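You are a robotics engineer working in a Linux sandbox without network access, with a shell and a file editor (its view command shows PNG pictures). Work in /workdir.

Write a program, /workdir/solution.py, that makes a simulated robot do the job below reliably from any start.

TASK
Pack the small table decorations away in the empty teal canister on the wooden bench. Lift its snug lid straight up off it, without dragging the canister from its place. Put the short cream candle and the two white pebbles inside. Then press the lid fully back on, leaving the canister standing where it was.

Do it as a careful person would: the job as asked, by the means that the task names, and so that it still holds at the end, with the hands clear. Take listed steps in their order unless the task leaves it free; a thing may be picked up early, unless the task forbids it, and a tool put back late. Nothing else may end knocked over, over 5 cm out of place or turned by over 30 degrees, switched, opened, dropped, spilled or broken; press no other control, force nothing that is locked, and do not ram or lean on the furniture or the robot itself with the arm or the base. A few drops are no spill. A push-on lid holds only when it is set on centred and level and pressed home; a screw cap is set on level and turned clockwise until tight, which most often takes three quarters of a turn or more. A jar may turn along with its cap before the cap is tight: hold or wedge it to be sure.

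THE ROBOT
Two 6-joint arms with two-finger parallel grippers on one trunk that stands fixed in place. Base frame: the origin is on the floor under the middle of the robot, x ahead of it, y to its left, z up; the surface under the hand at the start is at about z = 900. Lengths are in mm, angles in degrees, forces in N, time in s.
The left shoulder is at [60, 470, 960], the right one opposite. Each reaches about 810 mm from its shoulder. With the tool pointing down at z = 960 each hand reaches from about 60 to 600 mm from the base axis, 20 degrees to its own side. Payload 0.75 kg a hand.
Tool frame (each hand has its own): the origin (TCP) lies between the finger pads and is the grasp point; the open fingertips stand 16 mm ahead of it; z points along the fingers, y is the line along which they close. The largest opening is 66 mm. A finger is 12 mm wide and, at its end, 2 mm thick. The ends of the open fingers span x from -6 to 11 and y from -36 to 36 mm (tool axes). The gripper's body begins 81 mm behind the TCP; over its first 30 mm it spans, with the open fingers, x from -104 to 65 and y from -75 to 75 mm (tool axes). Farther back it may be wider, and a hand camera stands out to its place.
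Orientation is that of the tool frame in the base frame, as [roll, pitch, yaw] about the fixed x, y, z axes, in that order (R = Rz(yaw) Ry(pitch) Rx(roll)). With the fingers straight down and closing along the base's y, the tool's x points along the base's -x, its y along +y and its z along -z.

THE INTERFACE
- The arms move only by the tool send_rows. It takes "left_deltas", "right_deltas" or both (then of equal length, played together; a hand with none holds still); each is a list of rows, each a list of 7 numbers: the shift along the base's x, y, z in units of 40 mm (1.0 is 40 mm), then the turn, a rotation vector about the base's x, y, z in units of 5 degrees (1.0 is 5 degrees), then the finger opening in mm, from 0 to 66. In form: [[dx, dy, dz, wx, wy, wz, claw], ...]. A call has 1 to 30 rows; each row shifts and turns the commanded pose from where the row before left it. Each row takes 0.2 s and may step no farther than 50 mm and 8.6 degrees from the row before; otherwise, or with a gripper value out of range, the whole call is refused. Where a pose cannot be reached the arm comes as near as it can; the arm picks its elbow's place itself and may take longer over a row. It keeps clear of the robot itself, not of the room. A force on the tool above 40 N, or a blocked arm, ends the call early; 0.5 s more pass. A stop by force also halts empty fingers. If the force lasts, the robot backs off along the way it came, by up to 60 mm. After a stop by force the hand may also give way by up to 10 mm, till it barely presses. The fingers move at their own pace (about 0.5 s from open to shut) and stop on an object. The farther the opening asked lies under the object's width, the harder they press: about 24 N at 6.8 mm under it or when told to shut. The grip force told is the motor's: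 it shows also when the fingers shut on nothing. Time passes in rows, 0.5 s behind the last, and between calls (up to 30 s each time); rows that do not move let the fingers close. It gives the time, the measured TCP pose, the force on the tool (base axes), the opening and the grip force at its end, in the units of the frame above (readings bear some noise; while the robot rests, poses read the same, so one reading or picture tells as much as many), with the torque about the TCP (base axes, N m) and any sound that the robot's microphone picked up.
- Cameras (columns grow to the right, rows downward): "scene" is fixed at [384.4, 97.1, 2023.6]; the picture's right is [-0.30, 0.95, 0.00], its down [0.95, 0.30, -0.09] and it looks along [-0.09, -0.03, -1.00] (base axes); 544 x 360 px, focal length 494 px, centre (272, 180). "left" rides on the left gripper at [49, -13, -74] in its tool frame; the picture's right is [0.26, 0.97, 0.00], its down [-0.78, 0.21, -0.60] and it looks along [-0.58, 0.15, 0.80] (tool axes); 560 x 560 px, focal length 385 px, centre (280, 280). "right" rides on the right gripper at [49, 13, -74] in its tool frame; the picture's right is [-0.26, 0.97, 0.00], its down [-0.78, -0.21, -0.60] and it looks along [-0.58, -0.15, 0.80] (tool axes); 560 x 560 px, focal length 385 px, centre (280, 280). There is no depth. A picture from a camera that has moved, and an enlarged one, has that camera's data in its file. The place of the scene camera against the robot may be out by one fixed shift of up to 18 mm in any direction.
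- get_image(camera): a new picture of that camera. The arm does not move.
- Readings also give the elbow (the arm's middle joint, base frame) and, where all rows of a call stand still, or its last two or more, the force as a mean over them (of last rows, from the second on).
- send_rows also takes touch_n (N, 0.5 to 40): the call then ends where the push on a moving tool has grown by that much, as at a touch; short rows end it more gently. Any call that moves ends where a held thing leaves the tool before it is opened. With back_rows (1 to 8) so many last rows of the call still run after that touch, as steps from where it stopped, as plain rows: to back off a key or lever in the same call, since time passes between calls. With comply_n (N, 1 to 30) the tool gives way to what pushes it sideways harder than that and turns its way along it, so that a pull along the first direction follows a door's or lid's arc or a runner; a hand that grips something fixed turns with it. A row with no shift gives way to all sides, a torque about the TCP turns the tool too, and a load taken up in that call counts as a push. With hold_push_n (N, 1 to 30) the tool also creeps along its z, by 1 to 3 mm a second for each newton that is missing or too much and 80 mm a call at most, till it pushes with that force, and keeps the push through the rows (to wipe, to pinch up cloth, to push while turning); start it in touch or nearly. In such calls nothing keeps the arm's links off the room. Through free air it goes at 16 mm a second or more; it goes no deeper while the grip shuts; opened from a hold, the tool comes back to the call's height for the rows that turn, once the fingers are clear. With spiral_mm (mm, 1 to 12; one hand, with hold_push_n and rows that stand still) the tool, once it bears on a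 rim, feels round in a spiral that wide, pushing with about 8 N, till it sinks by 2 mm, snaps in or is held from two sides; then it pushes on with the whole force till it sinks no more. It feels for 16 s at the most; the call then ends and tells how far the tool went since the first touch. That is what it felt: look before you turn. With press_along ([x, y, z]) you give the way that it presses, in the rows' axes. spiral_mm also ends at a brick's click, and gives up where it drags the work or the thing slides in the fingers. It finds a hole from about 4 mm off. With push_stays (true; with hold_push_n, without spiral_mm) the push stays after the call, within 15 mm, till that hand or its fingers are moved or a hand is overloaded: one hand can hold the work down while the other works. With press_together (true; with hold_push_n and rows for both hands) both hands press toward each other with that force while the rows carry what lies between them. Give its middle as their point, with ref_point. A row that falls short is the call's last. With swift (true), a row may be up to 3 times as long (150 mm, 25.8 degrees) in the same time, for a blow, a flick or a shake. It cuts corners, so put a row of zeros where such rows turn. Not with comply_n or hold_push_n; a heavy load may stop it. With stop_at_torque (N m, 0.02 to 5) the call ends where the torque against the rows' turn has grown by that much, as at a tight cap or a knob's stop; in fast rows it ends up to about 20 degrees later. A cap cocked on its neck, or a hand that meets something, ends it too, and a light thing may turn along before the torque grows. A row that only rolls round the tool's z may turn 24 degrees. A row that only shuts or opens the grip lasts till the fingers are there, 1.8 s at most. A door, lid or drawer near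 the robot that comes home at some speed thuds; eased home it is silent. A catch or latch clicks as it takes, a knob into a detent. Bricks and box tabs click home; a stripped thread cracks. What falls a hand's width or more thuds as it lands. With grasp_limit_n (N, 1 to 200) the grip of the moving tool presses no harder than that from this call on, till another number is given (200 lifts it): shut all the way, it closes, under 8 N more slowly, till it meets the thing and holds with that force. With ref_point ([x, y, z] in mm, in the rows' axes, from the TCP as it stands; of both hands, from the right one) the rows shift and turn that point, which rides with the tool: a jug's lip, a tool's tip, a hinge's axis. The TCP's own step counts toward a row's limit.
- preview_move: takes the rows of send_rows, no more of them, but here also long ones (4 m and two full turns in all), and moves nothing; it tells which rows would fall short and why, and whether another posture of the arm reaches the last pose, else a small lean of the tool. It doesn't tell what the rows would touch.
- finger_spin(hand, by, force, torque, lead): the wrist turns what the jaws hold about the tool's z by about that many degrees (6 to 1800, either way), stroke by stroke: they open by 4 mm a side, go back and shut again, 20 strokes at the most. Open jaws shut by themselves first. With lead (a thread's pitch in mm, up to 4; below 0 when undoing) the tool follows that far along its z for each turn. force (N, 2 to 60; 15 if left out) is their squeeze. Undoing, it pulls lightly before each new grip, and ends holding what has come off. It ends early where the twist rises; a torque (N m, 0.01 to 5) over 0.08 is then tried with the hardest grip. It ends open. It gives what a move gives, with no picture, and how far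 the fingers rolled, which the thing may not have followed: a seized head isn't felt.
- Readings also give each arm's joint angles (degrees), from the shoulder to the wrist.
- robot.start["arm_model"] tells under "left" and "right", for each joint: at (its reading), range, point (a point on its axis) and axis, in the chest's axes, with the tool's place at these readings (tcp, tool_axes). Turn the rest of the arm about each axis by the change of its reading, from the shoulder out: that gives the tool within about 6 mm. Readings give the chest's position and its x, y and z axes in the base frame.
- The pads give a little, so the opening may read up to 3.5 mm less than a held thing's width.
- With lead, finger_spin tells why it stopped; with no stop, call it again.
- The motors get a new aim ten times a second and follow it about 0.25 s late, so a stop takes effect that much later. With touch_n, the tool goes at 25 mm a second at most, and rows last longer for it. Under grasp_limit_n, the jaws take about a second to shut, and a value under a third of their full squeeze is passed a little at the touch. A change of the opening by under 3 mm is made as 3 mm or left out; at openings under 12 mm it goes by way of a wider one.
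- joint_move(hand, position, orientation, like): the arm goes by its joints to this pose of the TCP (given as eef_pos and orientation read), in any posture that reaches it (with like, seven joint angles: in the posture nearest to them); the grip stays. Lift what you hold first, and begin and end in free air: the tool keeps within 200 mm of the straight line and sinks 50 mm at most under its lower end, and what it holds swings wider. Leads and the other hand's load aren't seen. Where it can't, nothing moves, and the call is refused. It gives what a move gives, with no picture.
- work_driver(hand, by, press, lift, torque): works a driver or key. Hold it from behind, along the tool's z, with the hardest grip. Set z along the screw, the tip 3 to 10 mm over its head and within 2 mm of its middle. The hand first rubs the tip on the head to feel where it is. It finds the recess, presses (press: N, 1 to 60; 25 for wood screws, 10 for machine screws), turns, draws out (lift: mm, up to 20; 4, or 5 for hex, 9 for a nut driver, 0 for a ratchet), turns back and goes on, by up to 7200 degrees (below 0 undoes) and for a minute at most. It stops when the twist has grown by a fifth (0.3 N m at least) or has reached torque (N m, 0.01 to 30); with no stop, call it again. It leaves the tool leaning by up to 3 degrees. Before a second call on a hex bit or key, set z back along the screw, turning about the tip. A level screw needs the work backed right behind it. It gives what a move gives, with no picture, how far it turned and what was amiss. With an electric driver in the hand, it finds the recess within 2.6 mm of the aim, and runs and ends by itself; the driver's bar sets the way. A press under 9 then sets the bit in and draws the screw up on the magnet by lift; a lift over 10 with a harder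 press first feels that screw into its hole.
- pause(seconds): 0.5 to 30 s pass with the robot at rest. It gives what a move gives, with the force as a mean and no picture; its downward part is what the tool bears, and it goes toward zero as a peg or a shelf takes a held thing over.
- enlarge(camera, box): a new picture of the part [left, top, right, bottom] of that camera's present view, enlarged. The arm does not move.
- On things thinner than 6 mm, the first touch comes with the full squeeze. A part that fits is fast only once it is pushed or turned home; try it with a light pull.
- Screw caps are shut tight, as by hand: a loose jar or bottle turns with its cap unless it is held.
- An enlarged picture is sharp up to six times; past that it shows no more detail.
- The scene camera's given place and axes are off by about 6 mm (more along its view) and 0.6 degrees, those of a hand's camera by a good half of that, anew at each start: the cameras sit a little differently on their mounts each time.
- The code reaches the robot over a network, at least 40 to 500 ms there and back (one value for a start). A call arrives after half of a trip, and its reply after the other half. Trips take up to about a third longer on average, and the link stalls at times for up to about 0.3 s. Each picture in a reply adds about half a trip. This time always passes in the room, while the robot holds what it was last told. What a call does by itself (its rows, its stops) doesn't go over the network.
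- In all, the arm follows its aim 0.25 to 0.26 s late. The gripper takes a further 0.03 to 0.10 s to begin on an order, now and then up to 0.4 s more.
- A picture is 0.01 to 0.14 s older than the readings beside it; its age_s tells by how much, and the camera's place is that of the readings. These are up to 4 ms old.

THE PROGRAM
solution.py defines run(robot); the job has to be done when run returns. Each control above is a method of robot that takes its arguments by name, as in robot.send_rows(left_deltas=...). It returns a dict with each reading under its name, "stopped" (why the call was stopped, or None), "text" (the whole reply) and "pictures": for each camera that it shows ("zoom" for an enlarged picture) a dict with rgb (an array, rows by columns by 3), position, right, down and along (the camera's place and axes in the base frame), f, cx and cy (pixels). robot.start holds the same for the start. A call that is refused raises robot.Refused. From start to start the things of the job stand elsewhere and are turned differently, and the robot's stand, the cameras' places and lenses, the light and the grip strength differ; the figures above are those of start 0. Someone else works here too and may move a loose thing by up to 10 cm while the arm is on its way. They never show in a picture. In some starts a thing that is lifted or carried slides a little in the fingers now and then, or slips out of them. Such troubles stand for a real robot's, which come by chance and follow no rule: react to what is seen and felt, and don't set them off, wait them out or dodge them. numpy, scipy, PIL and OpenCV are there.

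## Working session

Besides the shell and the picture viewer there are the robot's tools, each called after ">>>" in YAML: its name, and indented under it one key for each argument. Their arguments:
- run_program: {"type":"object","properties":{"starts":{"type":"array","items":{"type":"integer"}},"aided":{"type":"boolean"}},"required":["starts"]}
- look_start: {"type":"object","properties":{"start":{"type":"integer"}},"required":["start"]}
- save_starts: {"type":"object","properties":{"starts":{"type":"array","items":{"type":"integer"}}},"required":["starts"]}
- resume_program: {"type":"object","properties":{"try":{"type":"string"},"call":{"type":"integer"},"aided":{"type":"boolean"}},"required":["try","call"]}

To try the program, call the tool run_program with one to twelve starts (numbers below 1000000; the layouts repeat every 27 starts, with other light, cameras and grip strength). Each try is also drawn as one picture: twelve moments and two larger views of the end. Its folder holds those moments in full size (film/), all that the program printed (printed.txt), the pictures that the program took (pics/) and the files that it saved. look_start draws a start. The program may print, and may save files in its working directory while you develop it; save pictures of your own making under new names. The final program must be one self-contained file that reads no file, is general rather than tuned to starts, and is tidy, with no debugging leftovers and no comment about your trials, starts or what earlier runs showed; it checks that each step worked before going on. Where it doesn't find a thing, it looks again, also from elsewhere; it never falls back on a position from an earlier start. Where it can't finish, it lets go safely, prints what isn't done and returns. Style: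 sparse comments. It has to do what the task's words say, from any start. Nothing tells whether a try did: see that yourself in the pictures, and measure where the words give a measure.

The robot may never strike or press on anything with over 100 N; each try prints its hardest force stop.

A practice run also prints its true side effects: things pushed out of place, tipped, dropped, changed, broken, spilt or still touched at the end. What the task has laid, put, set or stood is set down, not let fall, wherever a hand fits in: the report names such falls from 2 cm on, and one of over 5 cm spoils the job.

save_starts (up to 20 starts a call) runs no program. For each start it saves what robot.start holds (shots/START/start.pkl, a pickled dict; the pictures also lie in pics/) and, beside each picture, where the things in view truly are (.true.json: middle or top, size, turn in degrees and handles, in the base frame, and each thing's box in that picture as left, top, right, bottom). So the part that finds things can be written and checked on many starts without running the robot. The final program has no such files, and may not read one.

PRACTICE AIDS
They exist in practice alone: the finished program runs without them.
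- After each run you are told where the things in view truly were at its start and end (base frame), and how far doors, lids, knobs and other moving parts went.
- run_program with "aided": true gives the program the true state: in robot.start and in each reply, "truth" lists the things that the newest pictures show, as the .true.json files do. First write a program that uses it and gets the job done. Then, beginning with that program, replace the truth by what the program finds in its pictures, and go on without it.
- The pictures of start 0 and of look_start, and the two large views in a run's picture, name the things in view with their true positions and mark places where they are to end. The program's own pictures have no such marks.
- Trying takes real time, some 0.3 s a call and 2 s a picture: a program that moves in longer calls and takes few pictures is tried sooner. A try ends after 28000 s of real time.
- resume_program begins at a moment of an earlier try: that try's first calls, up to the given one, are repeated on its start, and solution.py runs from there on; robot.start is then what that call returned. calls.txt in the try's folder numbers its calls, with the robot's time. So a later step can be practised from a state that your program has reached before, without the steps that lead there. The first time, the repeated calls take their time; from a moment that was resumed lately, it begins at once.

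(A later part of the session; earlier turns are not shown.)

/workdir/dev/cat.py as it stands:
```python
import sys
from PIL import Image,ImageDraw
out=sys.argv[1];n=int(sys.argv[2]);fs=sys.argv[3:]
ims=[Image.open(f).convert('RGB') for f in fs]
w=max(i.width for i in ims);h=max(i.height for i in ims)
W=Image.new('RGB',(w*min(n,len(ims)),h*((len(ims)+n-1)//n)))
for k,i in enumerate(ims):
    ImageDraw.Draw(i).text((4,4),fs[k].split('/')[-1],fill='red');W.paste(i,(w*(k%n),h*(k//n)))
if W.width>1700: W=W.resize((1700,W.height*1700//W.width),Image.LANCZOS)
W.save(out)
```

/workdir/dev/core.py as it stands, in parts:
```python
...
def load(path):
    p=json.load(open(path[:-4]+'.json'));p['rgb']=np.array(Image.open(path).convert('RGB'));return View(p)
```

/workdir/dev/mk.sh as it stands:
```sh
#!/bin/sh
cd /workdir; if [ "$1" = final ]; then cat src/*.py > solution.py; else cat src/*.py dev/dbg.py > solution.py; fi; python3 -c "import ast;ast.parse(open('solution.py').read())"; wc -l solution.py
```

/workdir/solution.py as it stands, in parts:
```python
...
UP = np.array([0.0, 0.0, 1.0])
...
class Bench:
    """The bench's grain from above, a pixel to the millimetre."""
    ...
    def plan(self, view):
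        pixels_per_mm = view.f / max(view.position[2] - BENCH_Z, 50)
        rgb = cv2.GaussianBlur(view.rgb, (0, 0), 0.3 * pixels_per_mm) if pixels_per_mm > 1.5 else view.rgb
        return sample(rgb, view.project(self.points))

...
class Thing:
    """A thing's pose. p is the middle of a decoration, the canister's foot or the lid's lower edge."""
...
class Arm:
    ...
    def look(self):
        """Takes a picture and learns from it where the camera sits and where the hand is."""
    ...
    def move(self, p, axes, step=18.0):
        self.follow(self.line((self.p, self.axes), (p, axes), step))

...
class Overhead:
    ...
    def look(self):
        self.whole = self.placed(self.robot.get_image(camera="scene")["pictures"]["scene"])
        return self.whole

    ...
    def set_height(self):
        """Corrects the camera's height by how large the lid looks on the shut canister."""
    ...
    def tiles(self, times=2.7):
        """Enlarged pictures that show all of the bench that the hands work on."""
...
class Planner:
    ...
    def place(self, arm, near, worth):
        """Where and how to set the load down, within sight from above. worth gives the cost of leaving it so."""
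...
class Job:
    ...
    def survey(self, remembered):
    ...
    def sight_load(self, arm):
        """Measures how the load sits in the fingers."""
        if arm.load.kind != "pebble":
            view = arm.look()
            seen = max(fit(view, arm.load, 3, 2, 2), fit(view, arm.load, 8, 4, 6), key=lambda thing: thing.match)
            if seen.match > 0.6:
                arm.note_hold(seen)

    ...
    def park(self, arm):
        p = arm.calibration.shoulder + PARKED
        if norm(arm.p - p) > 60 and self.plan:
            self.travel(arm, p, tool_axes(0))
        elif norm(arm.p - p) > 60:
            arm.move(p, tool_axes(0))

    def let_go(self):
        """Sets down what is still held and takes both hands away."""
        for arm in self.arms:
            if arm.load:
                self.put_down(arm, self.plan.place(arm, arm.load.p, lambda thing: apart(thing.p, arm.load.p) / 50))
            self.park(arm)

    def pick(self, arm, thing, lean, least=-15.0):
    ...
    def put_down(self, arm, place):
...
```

```bash
cd /workdir; sed -n '/^ 112.9 pick/,/^ 272/p' runs/020_start9/printed.txt | cut -c1-260; R=runs/020_start6; Q=runs/020_start9; ls $Q/*.jpg | sed -n 8,19p | tr '\n' ' '; python3 dev/cat.py /tmp/a.png 4 $R/fit006_held.jpg $R/fit007_canister.jpg $R/fit012_canister.jpg $R/fit017_canister.jpg $(ls $Q/*.jpg | sed -n 9,16p)
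```

```text
 112.9 pick right candle w42.6 c0.0 p[446.1  -2.  984.2] swing-21 lean25
 112.9   held#10 candle [448.2  -1.4 952.1] m1.00 dhold [-0.1 -0.2  0. ] tilt [ 0.4 -1.7 -0.2]  reg[ 0.3 -0.2 -1.4]
 112.9 way_in c7.9 p[ 505.7 -158.8 1021.6] swing-58 lean24 item[20.7 -8.6 90.8]
 115.5    >> [] stopped in row 5 (right hand): the held thing left the tool; the commanded pose is now the measured one p [ 445.5   -3.8 1039.3] w 0.0
Trying again: the candle slipped out of the fingers.
 139.4 survey lid [ 485.9 -342.1  900. ] m0.87 | canister [ 486.2 -150.8  900. ] m0.91 | candle [453.7  -7.2 930. ] m0.93 | pebble [535.8  54.1 910.5] m1.00 yaw97 sz[35.5 29.5] | pebble [453.6  73.8 910.5] m1.00 yaw156 sz[37.4 26.2]
 147.9   sight#11 right candle [453.9  -7.9 931.2] m1.00 d [ 0.3 -0.7  1.2] reg[-0.6 -0.1  0.2]
 150.6   sight#12 right candle [454.   -8.3 930.9] m1.00 d [ 0.  -0.4 -0.4] reg[-0.1  0.2  0.1]
 158.7    lower to [451.   -8.8 963.4] off [-1.4  0.3 -0.6] 988.8 981.9 976.9 976.0 969.7 968.6 962.8
 160.1 set_grip 0 -> 42.6 z961.6
 163.0    >> [] stopped in row 7 (right hand): the held thing left the tool; the commanded pose is now the measured one p [451.8  -9.7 986. ] w 0.0
   !! pick the candle slipped out of the fingers
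Trying again: the candle slipped out of the fingers.
 187.0 survey lid [ 485.7 -341.5  900. ] m0.91 | canister [ 486.2 -150.8  900. ] m0.92 | candle [455.4   6.8 930. ] m0.94 | pebble [535.9  54.1 910.5] m1.00 yaw97 sz[35.5 29.4] | pebble [453.5  74.  910.5] m1.00 yaw157 sz[37.2 26. ]
 194.8   sight#13 right candle [455.3   6.  931.7] m0.92 d [-0.1 -0.8  1.7] reg[-0.   0.   0.1]
 197.0   sight#14 right candle [455.2   6.  931.5] m0.93 d [-0.1  0.1 -0.2] reg[0. 0. 0.]
 204.6    lower to [452.6   4.5 964. ] off [-0.8  0.4  0.2] 989.0 983.5 978.6 976.2 972.4 966.8 964.3
 206.0 set_grip 0 -> 42.6 z963.8
 208.6    >> [] stopped in row 7 (right hand): the held thing left the tool; the commanded pose is now the measured one p [453.6   4.2 985.7] w 0.8
   !! pick the candle slipped out of the fingers
Trying again: the candle slipped out of the fingers.
 210.5    >> [] stopped in row 4 (right hand): the held thing left the tool; the commanded pose is now the measured one p [ 454.8    4.6 1028.1] w 0.0
Trying again: the right arm was stopped: stopped in row 4 (right hand): the held thing left the tool; the commanded pose is now the measured one.
 233.4 survey lid [ 486.  -342.1  900. ] m0.89 | canister [ 486.3 -150.8  900. ] m0.90 | candle [449.    6.3 930. ] m0.93 | pebble [535.9  54.1 910.5] m1.00 yaw97 sz[35.5 29.4] | pebble [453.5  73.9 910.5] m1.00 yaw156 sz[37.1 26.1]
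 240.9   sight#15 right candle [449.3   5.7 931.5] m1.00 d [ 0.3 -0.7  1.5] reg[-0.1 -0.   0. ]
 243.2   sight#16 right candle [449.    5.8 931.3] m0.92 d [-0.3  0.1 -0.3] reg[-0.  -0.   0.1]
 250.7    lower to [447.2   4.7 964. ] off [0.1 1.1 0.7] 990.1 985.2 979.5 975.0 972.1 968.1 964.7
 252.3 set_grip 0 -> 42.6 z964.5
 254.3 pick right candle w42.6 c0.0 p[448.1   4.4 988.4] swing-20 lean27
 254.3   held#17 candle [450.    5.7 955.1] m1.00 dhold [-0.9 -0.2  1.1] tilt [ 0.5 -1.8 -0.3]  reg[-0.1 -0.1  0.4]
 254.3 way_in c7.7 p[ 505.7 -158.7 1021.6] swing-58 lean24 item[19.9 -8.4 87.8]
 260.3   sight#18 right canister [ 485.8 -151.5  903. ] m1.00 d [-0.5 -0.7  3. ] reg[-0.1  0.1 -0.2]
 260.3 way_in c8.0 p[ 505.2 -159.5 1024.6] swing-58 lean24 item[19.9 -8.4 87.8]
 271.7    lower to [ 505.2 -159.5 1024.6] off [-0.4  0.3 -2. ] 1046.7 1042.8 1035.3 1032.2 1027.6 1022.6
 273.1 set_grip 49 -> 49.5 z1021.8
 274.5 set_grip 30 -> 30.4 z1020.9
 283.1 survey lid [ 486.  -342.1  900. ] m0.89 | canister [ 486.1 -150.7  900. ] m0.92 | pebble [535.8  54.1 910.5] m1.00 yaw96 sz[35.5 29.5] | pebble [453.6  73.9 910.5] m1.00 yaw156 sz[37.4 26.1]
 289.4   sight#19 left pebble [454.2  74.1 910.5] m1.00 yaw157 sz[41.3 26.7] d [0.7 0.3 0. ] reg[-0.4 -1.3  0. ]
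 291.6   sight#20 left pebble [454.1  73.8 910.5] m1.00 yaw157 sz[41.2 26.5] d [-0.1 -0.4  0. ] reg[-0.  -0.1 -0.1]
 299.2    lower to [452.3  74.7 921.2] off [0.6 0.1 0.9] 946.5 941.9 937.0 935.8 929.2 925.4 922.1
 300.6 set_grip 0 -> 24.0 z922.2
 302.7 pick left pebble w24.0 c0.0 p[454.9  74.9 947.6] swing20 lean25
 302.7 way_in cinf p[ 488.6 -149.  1028.3] swing-90 lean0 item[  6.5   4.4 117.7]
 302.7 place c1.6 p[406.1 -19.9 922. ] swing-40 lean25
 311.7    lower to [406.1 -19.9 921. ] off [ 0.6 -0.   0.4] 939.6 934.8 935.3 928.7 922.7 921.4
 313.9 set_grip 42 -> 42.0 z922.6
 329.9   sight#21 right pebble [407.6 -21.5 910.4] m1.00 yaw85 sz[40.1 26.3] d [ 0.9 -1.6  0. ] reg[-0.4 -0.8 -0.1]
 332.6   sight#22 right pebble [407.1 -21.8 910.4] m1.00 yaw85 sz[39.6 26.2] d [-0.4 -0.3  0. ] reg[ 0.1 -0.1  0.2]
 343.9    lower to [407.2 -21.1 921.3] off [ 0.8 -1.4 -0.5] 947.9 943.5 939.1 934.5 929.5 923.6 922.4 922.3 922.3 920.8
 345.3 set_grip 0 -> 24.1 z920.7
 347.3 pick right pebble w24.1 c0.0 p[410.5 -21.3 947. ] swing30 lean11
 347.3 way_in c11.1 p[ 489.2 -126.1  995.4] swing43 lean32 item[ 3.7 29.  86.1]
 353.1   sight#23 right canister [ 486.3 -152.4  902.5] m0.91 d [ 0.2 -1.7  2.5] reg[0.3 0.2 0.2]
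 353.1 way_in c11.5 p[ 483.  -127.9  997.9] swing58 lean32 item[-3.9 29.  86.1]
 363.7    lower to [ 483.  -127.9  997.9] off [ 0.7 -0.5 -1.1] 1019.7 1016.3 1012.6 1009.6 1006.2 996.8
 364.9 set_grip 31 -> 31.0 z995.1
 366.3 set_grip 12 -> 12.2 z995.0
 376.0 survey lid [ 486.  -342.1  900. ] m0.89 | canister [ 486.6 -150.6  900. ] m0.79 | pebble [535.8  54.1 910.5] m1.00 yaw97 sz[35.4 29.5]
 382.6   sight#24 left pebble [536.9  52.4 910.5] m0.98 yaw105 sz[40.9 30.9] d [ 1.1 -1.7  0. ] reg[ 0.6 -0.2  0.2]
 384.8   sight#25 left pebble [537.3  52.1 910.5] m0.88 yaw104 sz[40.6 31.1] d [ 0.4 -0.3  0. ] reg[-0.1  0.2  0. ]
 393.2    lower to [536.7  54.  921.2] off [ 0.7 -0.2 -0.6] 947.5 941.8 937.7 934.1 930.2 924.9 923.0 920.7
 394.6 set_grip 0 -> 29.1 z919.6
 396.6 pick left pebble w29.1 c0.0 p[537.6  54.7 951.6] swing-30 lean25
 396.6 way_in cinf p[ 489.1 -149.  1028.3] swing-90 lean0 item[  4.1   2.8 119.2]
 396.6 place c1.5 p[406.1 -17.9 919.4] swing-20 lean25
 408.2    lower to [406.1 -17.9 918.4] off [0.4 0.  1.5] 932.5 932.0 928.1 923.6 922.7 919.9 919.8 919.7 919.8 919.9
 410.6 set_grip 47 -> 46.9 z919.8
 426.7   sight#26 right pebble [407.2 -17.5 910.4] m0.98 yaw90 sz[38.4 30.5] d [0.  2.5 0. ] reg[-0.   0.   0.1]
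 430.7   sight#27 right pebble [407.  -17.3 910.4] m1.00 yaw90 sz[39.3 30.6] d [-0.2  0.2  0. ] reg[0.  0.  0.1]
 438.3    lower to [407.  -16.5 921.3] off [ 0.2 -0.4  0.9] 953.9 944.2 941.0 933.9 929.1 922.8 922.1
 439.7 set_grip 0 -> 28.1 z922.0
 441.8 pick right pebble w28.1 c0.0 p[407.1 -16.  944. ] swing40 lean12
 441.8 way_in c12.4 p[ 483.6 -128.6 1005.1] swing58 lean24 item[-3.3 24.1 93.7]
 447.3   sight#28 right canister [ 486.4 -152.3  902.8] m0.91 d [-0.2 -1.7  2.8] reg[-0.   0.1 -0.1]
 447.3 way_in c12.5 p[ 489.9 -125.2 1008.4] swing43 lean32 item[ 4.  30.7 94.5]
 458.1    lower to [ 489.9 -125.2 1008.4] off [-0.2  0.  -2.4] 1031.3 1026.6 1021.3 1017.0 1012.9 1006.0
 459.9 set_grip 34 -> 34.4 z1005.7
 461.3 set_grip 15 -> 15.3 z1005.3
 470.7 survey lid [ 486.  -342.1  900. ] m0.89 | canister [ 486.6 -150.7  900. ] m0.79
 476.2   sight#29 right canister [ 486.5 -152.3  902.8] m1.00 d [-0.  -1.6  2.8] reg[-0.1  0.   0. ]
 478.0   sight#30 right canister [ 486.6 -152.3  902.7] m1.00 d [ 0.  -0.  -0.1] reg[-0.  0.  0.]
 483.2   sight#31 right lid [ 485.8 -342.1  899.9] m0.96 d [-0.2  0.  -0.1] reg[-0.1  0.  -0.1]
 485.7   sight#32 right lid [ 485.2 -342.1  900.5] m0.95 d [-0.6 -0.   0.5] reg[ 0.  -0.  -0.1]
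 493.6    lower to [ 484.1 -342.3  950.3] off [-0.1  0.   0.5] 976.9 969.2 966.1 962.6 959.0 955.5 950.8
 495.1 set_grip 0 -> 19.9 z950.6
 499.3 pick right lid w19.9 c0.0 p[ 486.9 -341.7  992.6] swing-10 lean20
 504.2   held#33 lid [ 490.1 -149.6 1056.7] m0.90 dhold [-0.6 -0.4  0.3] tilt [-0.2 -0.   0.1]  reg[-0.  0.  0.]
 513.0    lower to [ 485.6 -152.1 1079. ] off [ 0.3 -0.5  0. ] 1098.2 1095.3 1093.0 1089.2 1086.9 1084.8 1081.3 1079.0
 513.9    >> ['heard: snap']  p [ 484.2 -153.4 1074. ] w 19.9
 513.9    push 2 moved [-1.7 -0.8 -5. ] lid z 1023.7872949180481
 515.3 set_grip 36 -> 35.9 z1072.8
 516.1    push 4 moved [-1.7 -1.5 -9.7] lid z 
 516.9    push 6 moved [-1.8 -1.6 -9.8] lid z 
 517.7    push 8 moved [-1.7 -1.6 -9.9] lid z 
 518.5    push 10 moved [ -1.7  -1.7 -10. ] lid z 
 520.7 set_grip 66 -> 65.8 z1067.9
 522.7   sight#34 right lid [ 486.8 -151.8 1022.8] m0.95 d [ 2.1  2.  -1. ] reg[-0.  -0.   0.1]
The decorations are packed and the lid is on.
END t 529.2 cpu 60
runs/020_start9/fit008_candle.jpg runs/020_start9/fit009_candle.jpg runs/020_start9/fit010_held.jpg runs/020_start9/fit011_candle.jpg runs/020_start9/fit012_candle.jpg runs/020_start9/fit013_candle.jpg runs/020_start9/fit014_candle.jpg runs/020_start9/fit015_candle.jpg runs/020_start9/fit016_candle.jpg runs/020_start9/fit017_held.jpg runs/020_start9/fit018_canister.jpg runs/020_start9/fit019_pebble.jpg 
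```

View /tmp/a.png

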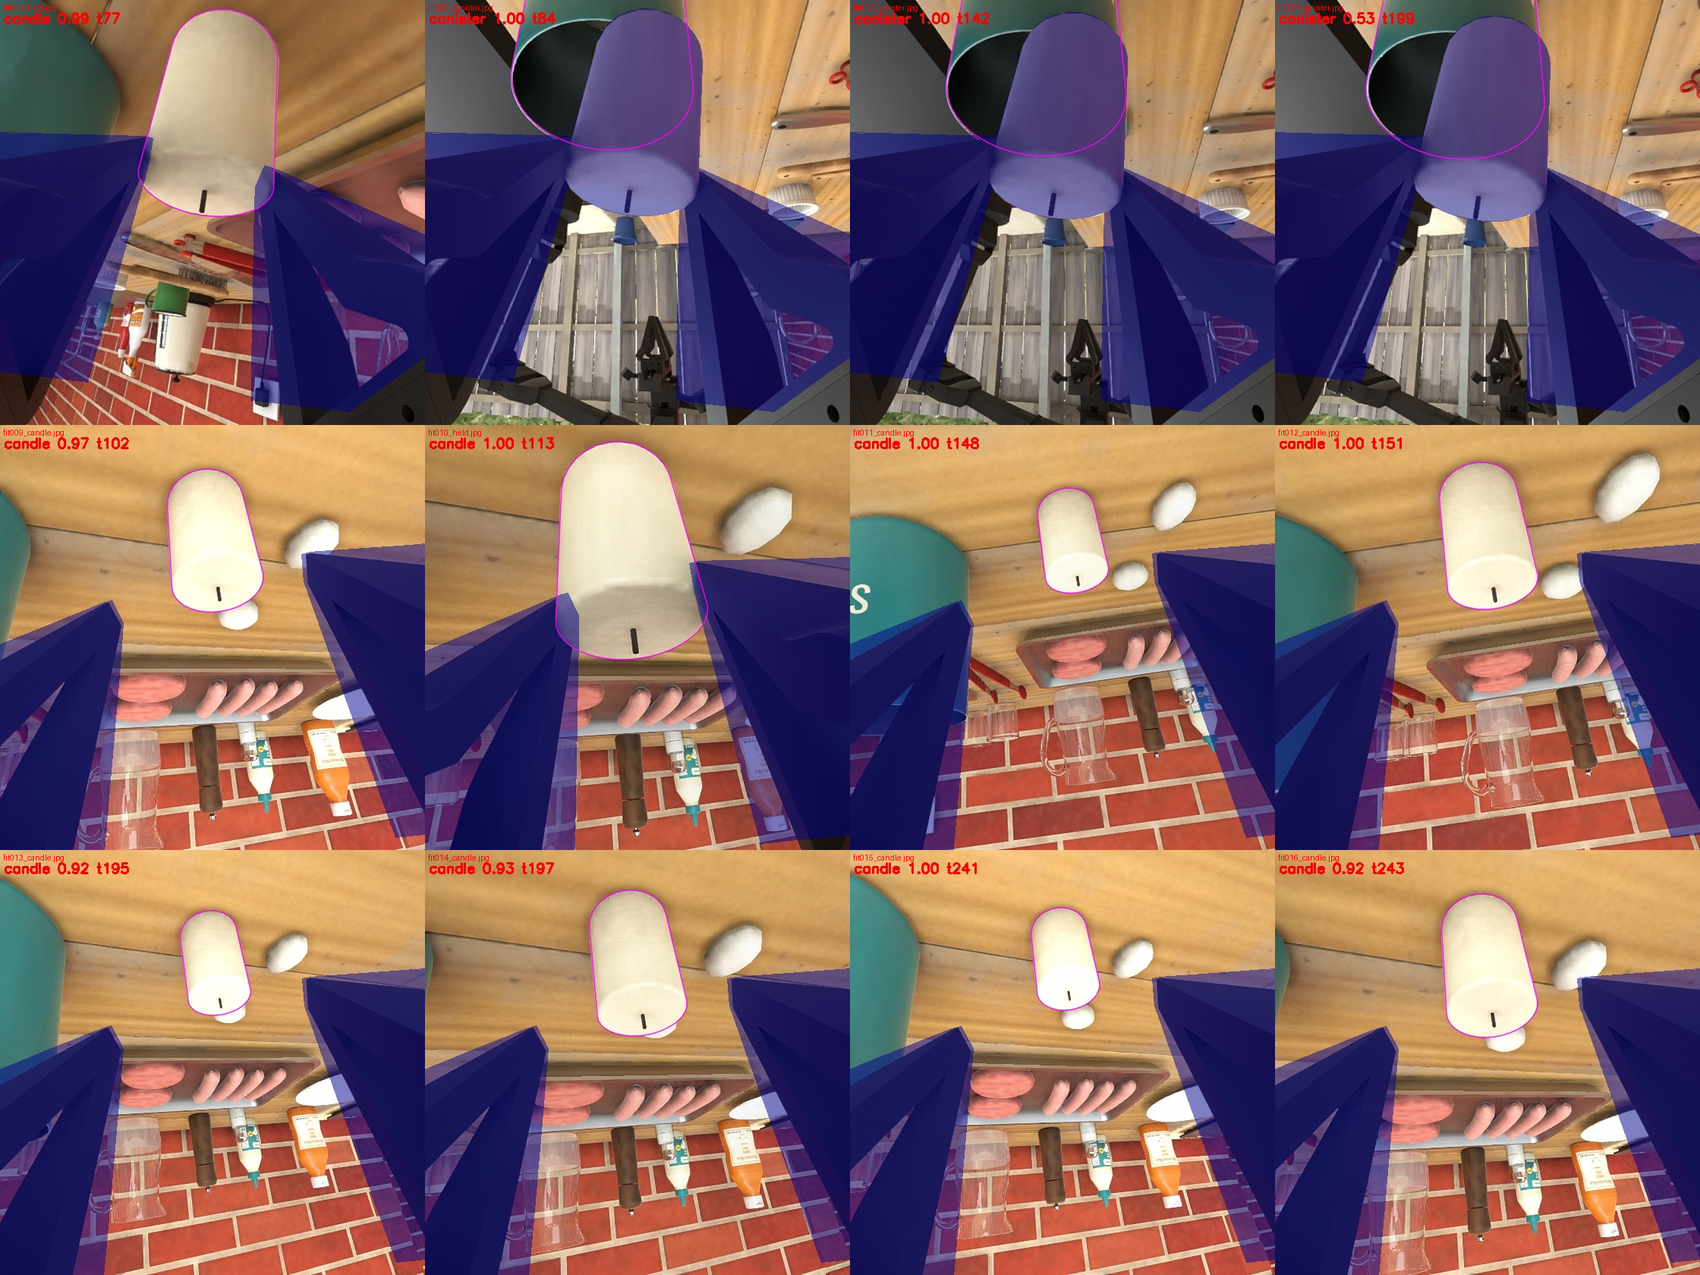

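```bash
cd /workdir; cat > dev/e14.py <<'EOF'

def _do(self):
    for arm in self.arms: self.park(arm)
    self.scene.set_height()
    bench = Bench(self.scene.tiles())
    for arm in self.arms:
        arm.bench = bench; arm.look()
    self.wanted = ['candle']
    gp = Thing.grip_point
    for extra in (0, 3, 5, 7, 9):
        Thing.grip_point = lambda s: gp(s) + UP * extra
        try:
            self.let_go()
            self.survey([])
            arm = self.left
            print('EXTRA', extra)
            self.pick(arm, self.items[0], 27, 10)
            self.sight_load(arm)
            p, a = arm.p, arm.axes
            arm.move(p + UP * 20, a); arm.move(p, a); self.sight_load(arm)
            self.put_down(arm, self.plan.place(arm, arm.load.p, lambda t: 0))
        except Setback as e: print('Trying again', e)
Job.do = _do
EOF
dev/mk.sh; cat dev/e14.py >> solution.py
```

```text
1298 solution.py
```

>>> run_program:
  starts: [0,17]
  aided: true

```text
start 0: the program ran to its end; ended at 225 s after 191 calls; force stops 0; side effects: none; picture: runs/021_start0/film.png
truly, at the start (base frame, mm): canister middle [418.0, -47.0, 967.0], turned 51.0 degrees; candle middle [466.0, 338.0, 934.0], turned -105.0 degrees; pebble middle [391.0, 198.0, 910.0], turned 38.0 degrees; pebble middle [310.0, 74.0, 911.0], turned 123.0 degrees; ramekin middle [590.0, -500.0, 923.0], turned -90.0 degrees; dip dish middle [580.0, 620.0, 915.0], turned -90.0 degrees; sponge middle [590.0, -630.0, 916.0]; dinner plate middle [650.0, 420.0, 912.0], turned -90.0 degrees
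truly, at the end (base frame, mm): canister middle [418.0, -47.0, 967.0], turned 51.0 degrees; candle middle [436.0, 331.0, 934.0], turned -59.0 degrees; pebble middle [391.0, 198.0, 910.0], turned 38.0 degrees; pebble middle [310.0, 74.0, 911.0], turned 123.0 degrees; ramekin middle [590.0, -500.0, 923.0], turned -90.0 degrees; sponge middle [590.0, -630.0, 916.0]; dinner plate middle [650.0, 420.0, 912.0], turned -90.0 degrees
 118.3   held#15 candle [433.6 346.9 953.4] m1.00 dhold [ 0. -0. -0.] tilt [-0.  0.  0.]  reg[ 0.1 -0.   0. ]
 129.7    lower to [434.8 347.6 966.9] off [ 0.9 -0.8  2.7] 988.4 984.6 981.5 976.7 974.6 970.1 969.9 969.7 969.6 969.6 969.6
 132.3 set_grip 61 -> 60.8 z970.0
 137.5 survey lid [ 417.4  -40.7 1021. ] m0.96 | canister [417.4 -40.7 900. ] m0.00 | candle [436.9 346.4 930. ] m0.91
EXTRA 7
 141.8   sight#16 left candle [436.8 346.  931.1] m1.00 d [-0.1 -0.3  1.1] reg[-0.   0.1  0. ]
 144.3   sight#17 left candle [436.7 346.4 931.9] m1.00 d [-0.1  0.4  0.9] reg[ 0.  -0.  -0.1]
 152.9    lower to [434.9 347.4 971.7] off [-0.5 -0.9  0.2] 996.3 991.7 986.1 983.2 980.4 975.7 971.9
 154.4 set_grip 0 -> 42.7 z971.0
 156.6 pick left candle w42.7 c0.0 p[433.1 346.  994.6] swing-10 lean25
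 156.6   held#18 candle [434.1 345.6 955.8] m1.00 dhold [ 0.6  0.3 -0.5] tilt [-0.4 -1.7  0.2]  reg[-0.  0.  0.]
 160.0   held#19 candle [435.1 345.7 956.1] m1.00 dhold [ 0.  0. -0.] tilt [ 0.  -0.1 -0. ]  reg[-0.  0. -0.]
 160.0 place c0.0 p[435.2 345.9 968.8] swing-0 lean23
 162.0   held#20 candle [435.  346.1 953.2] m1.00 dhold [-0.  0. -0.] tilt [-0.   0.1  0. ]  reg[ 0.1 -0.1  0. ]
 173.2    lower to [435.1 345.9 967.8] off [ 0.9 -1.2  3. ] 989.7 985.5 981.1 977.3 975.2 971.2 971.1 970.9 970.8 970.5 970.8
 176.1 set_grip 61 -> 60.6 z971.1
 181.2 survey lid [ 417.4  -40.7 1021. ] m0.97 | canister [417.4 -40.7 900. ] m0.00 | candle [437.6 344.5 930. ] m0.91
EXTRA 9
 185.4   sight#21 left candle [437.  345.5 932.1] m1.00 d [-0.6  1.   2.1] reg[-0.  -0.2 -0.1]
 187.9   sight#22 left candle [436.9 344.5 931.7] m1.00 d [-0.1 -1.  -0.3] reg[ 0. -0. -0.]
 196.6    lower to [435.1 345.6 973.5] off [0.3 0.3 0.6] 999.1 994.1 989.4 985.0 980.3 979.2 974.1
 198.1 set_grip 0 -> 42.6 z973.1
 200.3 pick left candle w42.6 c0.0 p[433.6 346.1 997. ] swing-10 lean25
 200.3   held#23 candle [435.2 345.4 955.5] m1.00 dhold [-0.1 -0.   0.2] tilt [-0.1 -1.   0. ]  reg[ 0. -0.  0.]
 203.6   held#24 candle [435.7 344.2 955.9] m1.00 dhold [ 0.  0. -0.] tilt [-0. -0.  0.]  reg[-0. -0. -0.]
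 203.6 place c0.0 p[434.7 344.7 971.5] swing-0 lean24
 205.9   held#25 candle [437.  344.2 953.5] m1.00 dhold [ 0.  0. -0.] tilt [-0.  0.  0.]  reg[ 0.  -0.1  0. ]
 217.0    lower to [434.6 344.7 970.5] off [ 0.9 -0.4  2.3] 991.9 988.7 984.7 980.8 976.8 974.6 973.5 973.4 973.0 972.8 972.8
 219.9 set_grip 61 -> 60.6 z973.1
Not done: a candle is not in the canister; the lid is not pressed back on.
END t 225.0 cpu 28

start 17: the program ran to its end; ended at 201 s after 190 calls; force stops 0; side effects: none; picture: runs/021_start17/film.png
truly, at the start (base frame, mm): canister middle [320.0, -31.0, 967.0], turned 50.0 degrees; candle middle [362.0, 286.0, 934.0], turned -149.0 degrees; pebble middle [492.0, -22.0, 910.0], turned 63.0 degrees; pebble middle [327.0, 215.0, 911.0], turned -71.0 degrees; ramekin middle [590.0, -500.0, 923.0], turned -90.0 degrees; dip dish middle [580.0, 620.0, 915.0], turned -90.0 degrees; sponge middle [590.0, -630.0, 916.0]; dinner plate middle [650.0, 420.0, 912.0], turned -90.0 degrees
truly, at the end (base frame, mm): canister middle [320.0, -31.0, 967.0], turned 50.0 degrees; candle middle [364.0, 278.0, 934.0], turned -120.0 degrees; pebble middle [492.0, -22.0, 910.0], turned 63.0 degrees; pebble middle [327.0, 215.0, 911.0], turned -71.0 degrees; ramekin middle [590.0, -500.0, 923.0], turned -90.0 degrees; dip dish middle [580.0, 620.0, 915.0], turned -90.0 degrees; sponge middle [590.0, -630.0, 916.0]; dinner plate middle [650.0, 420.0, 912.0], turned -90.0 degrees
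67.7] swing-0 lean23
 105.5   held#15 candle [360.3 292.3 953.4] m1.00 dhold [ 0. -0.  0.] tilt [-0.  0.  0.]  reg[0. 0. 0.]
 115.1    lower to [360.  292.8 966.7] off [ 1.5 -0.2  3.5] 987.7 984.4 979.8 977.2 974.0 970.5 970.6 970.4 970.1 970.1 970.2
 117.3 set_grip 60 -> 60.5 z970.5
 122.4 survey lid [ 316.8  -29.2 1021. ] m0.99 | canister [316.8 -29.2 900. ] m0.00 | candle [364.2 290.7 930. ] m1.00
EXTRA 7
 126.5   sight#16 left candle [362.9 291.5 932.4] m0.99 d [-1.3  0.8  2.4] reg[-0.  -0.1  0. ]
 128.6   sight#17 left candle [362.6 291.4 932.4] m1.00 d [-0.2 -0.2 -0. ] reg[ 0. -0. -0.]
 136.1    lower to [361.1 292.7 972.1] off [ 0.4 -0.2  0.7] 996.9 992.5 989.2 984.9 980.6 976.1 972.8
 137.5 set_grip 0 -> 42.7 z972.1
 139.6 pick left candle w42.7 c0.0 p[360.7 291.8 997. ] swing-10 lean25
 139.6   held#18 candle [361.6 291.1 956.8] m1.00 dhold [-0.1  0.2  0.5] tilt [ 0.1 -1.  -0.1]  reg[0. 0. 0.]
 142.4   held#19 candle [360.5 289.9 957.6] m1.00 dhold [ 0.  0. -0.] tilt [-0. -0.  0.]  reg[-0. -0. -0.]
 142.4 place c0.0 p[359.9 290.2 970.2] swing0 lean24
 144.3   held#20 candle [360.3 290.1 952.4] m1.00 dhold [ 0. -0.  0.] tilt [-0.   0.1  0. ]  reg[-0.  0. -0.]
 153.4    lower to [359.9 290.2 969.2] off [ 0.9 -0.9  3.1] 989.0 984.3 981.0 976.9 972.9 972.5 972.3 972.2 972.2 972.3
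 155.6 set_grip 61 -> 60.7 z972.6
 160.7 survey lid [ 316.8  -29.2 1021. ] m0.99 | canister [316.8 -29.2 900. ] m0.00 | candle [363.3 287.8 930. ] m1.00
EXTRA 9
 164.9   sight#21 left candle [361.6 288.1 932.9] m1.00 d [-1.7  0.4  2.9] reg[-0.1  0.  -0.1]
 167.1   sight#22 left candle [361.5 288.1 932.4] m1.00 d [-0.1 -0.  -0.5] reg[ 0.  0. -0.]
 175.6    lower to [359.7 289.2 974.1] off [ 0.8 -0.5 -0.5] 999.1 994.8 989.9 986.0 982.0 977.6 975.1 973.6
 177.0 set_grip 0 -> 42.6 z973.3
 179.1 pick left candle w42.6 c0.0 p[360.5 288.1 998.6] swing-0 lean25
 179.1   held#23 candle [361.6 287.6 957.1] m1.00 dhold [ 0.2 -0.   0.5] tilt [-0.1 -0.6  0. ]  reg[ 0. -0. -0.]
 181.8   held#24 candle [361.  287.6 957.4] m1.00 dhold [-0.  0.  0.] tilt [-0. -0.  0.]  reg[-0. -0. -0.]
 181.8 place c0.0 p[360.1 288.  971.5] swing0 lean25
 183.4   held#25 candle [360.9 288.  954. ] m1.00 dhold [-0.  0. -0.] tilt [-0. -0.  0.]  reg[ 0. -0.  0.]
 193.2    lower to [360.2 288.  970.5] off [ 0.8 -0.8  2.9] 991.6 987.8 984.0 981.2 977.4 974.3 973.4 973.4 973.4 973.4 973.4
 195.5 set_grip 61 -> 60.6 z973.4
Not done: a candle is not in the canister; the lid is not pressed back on.
END t 200.6 cpu 27
```

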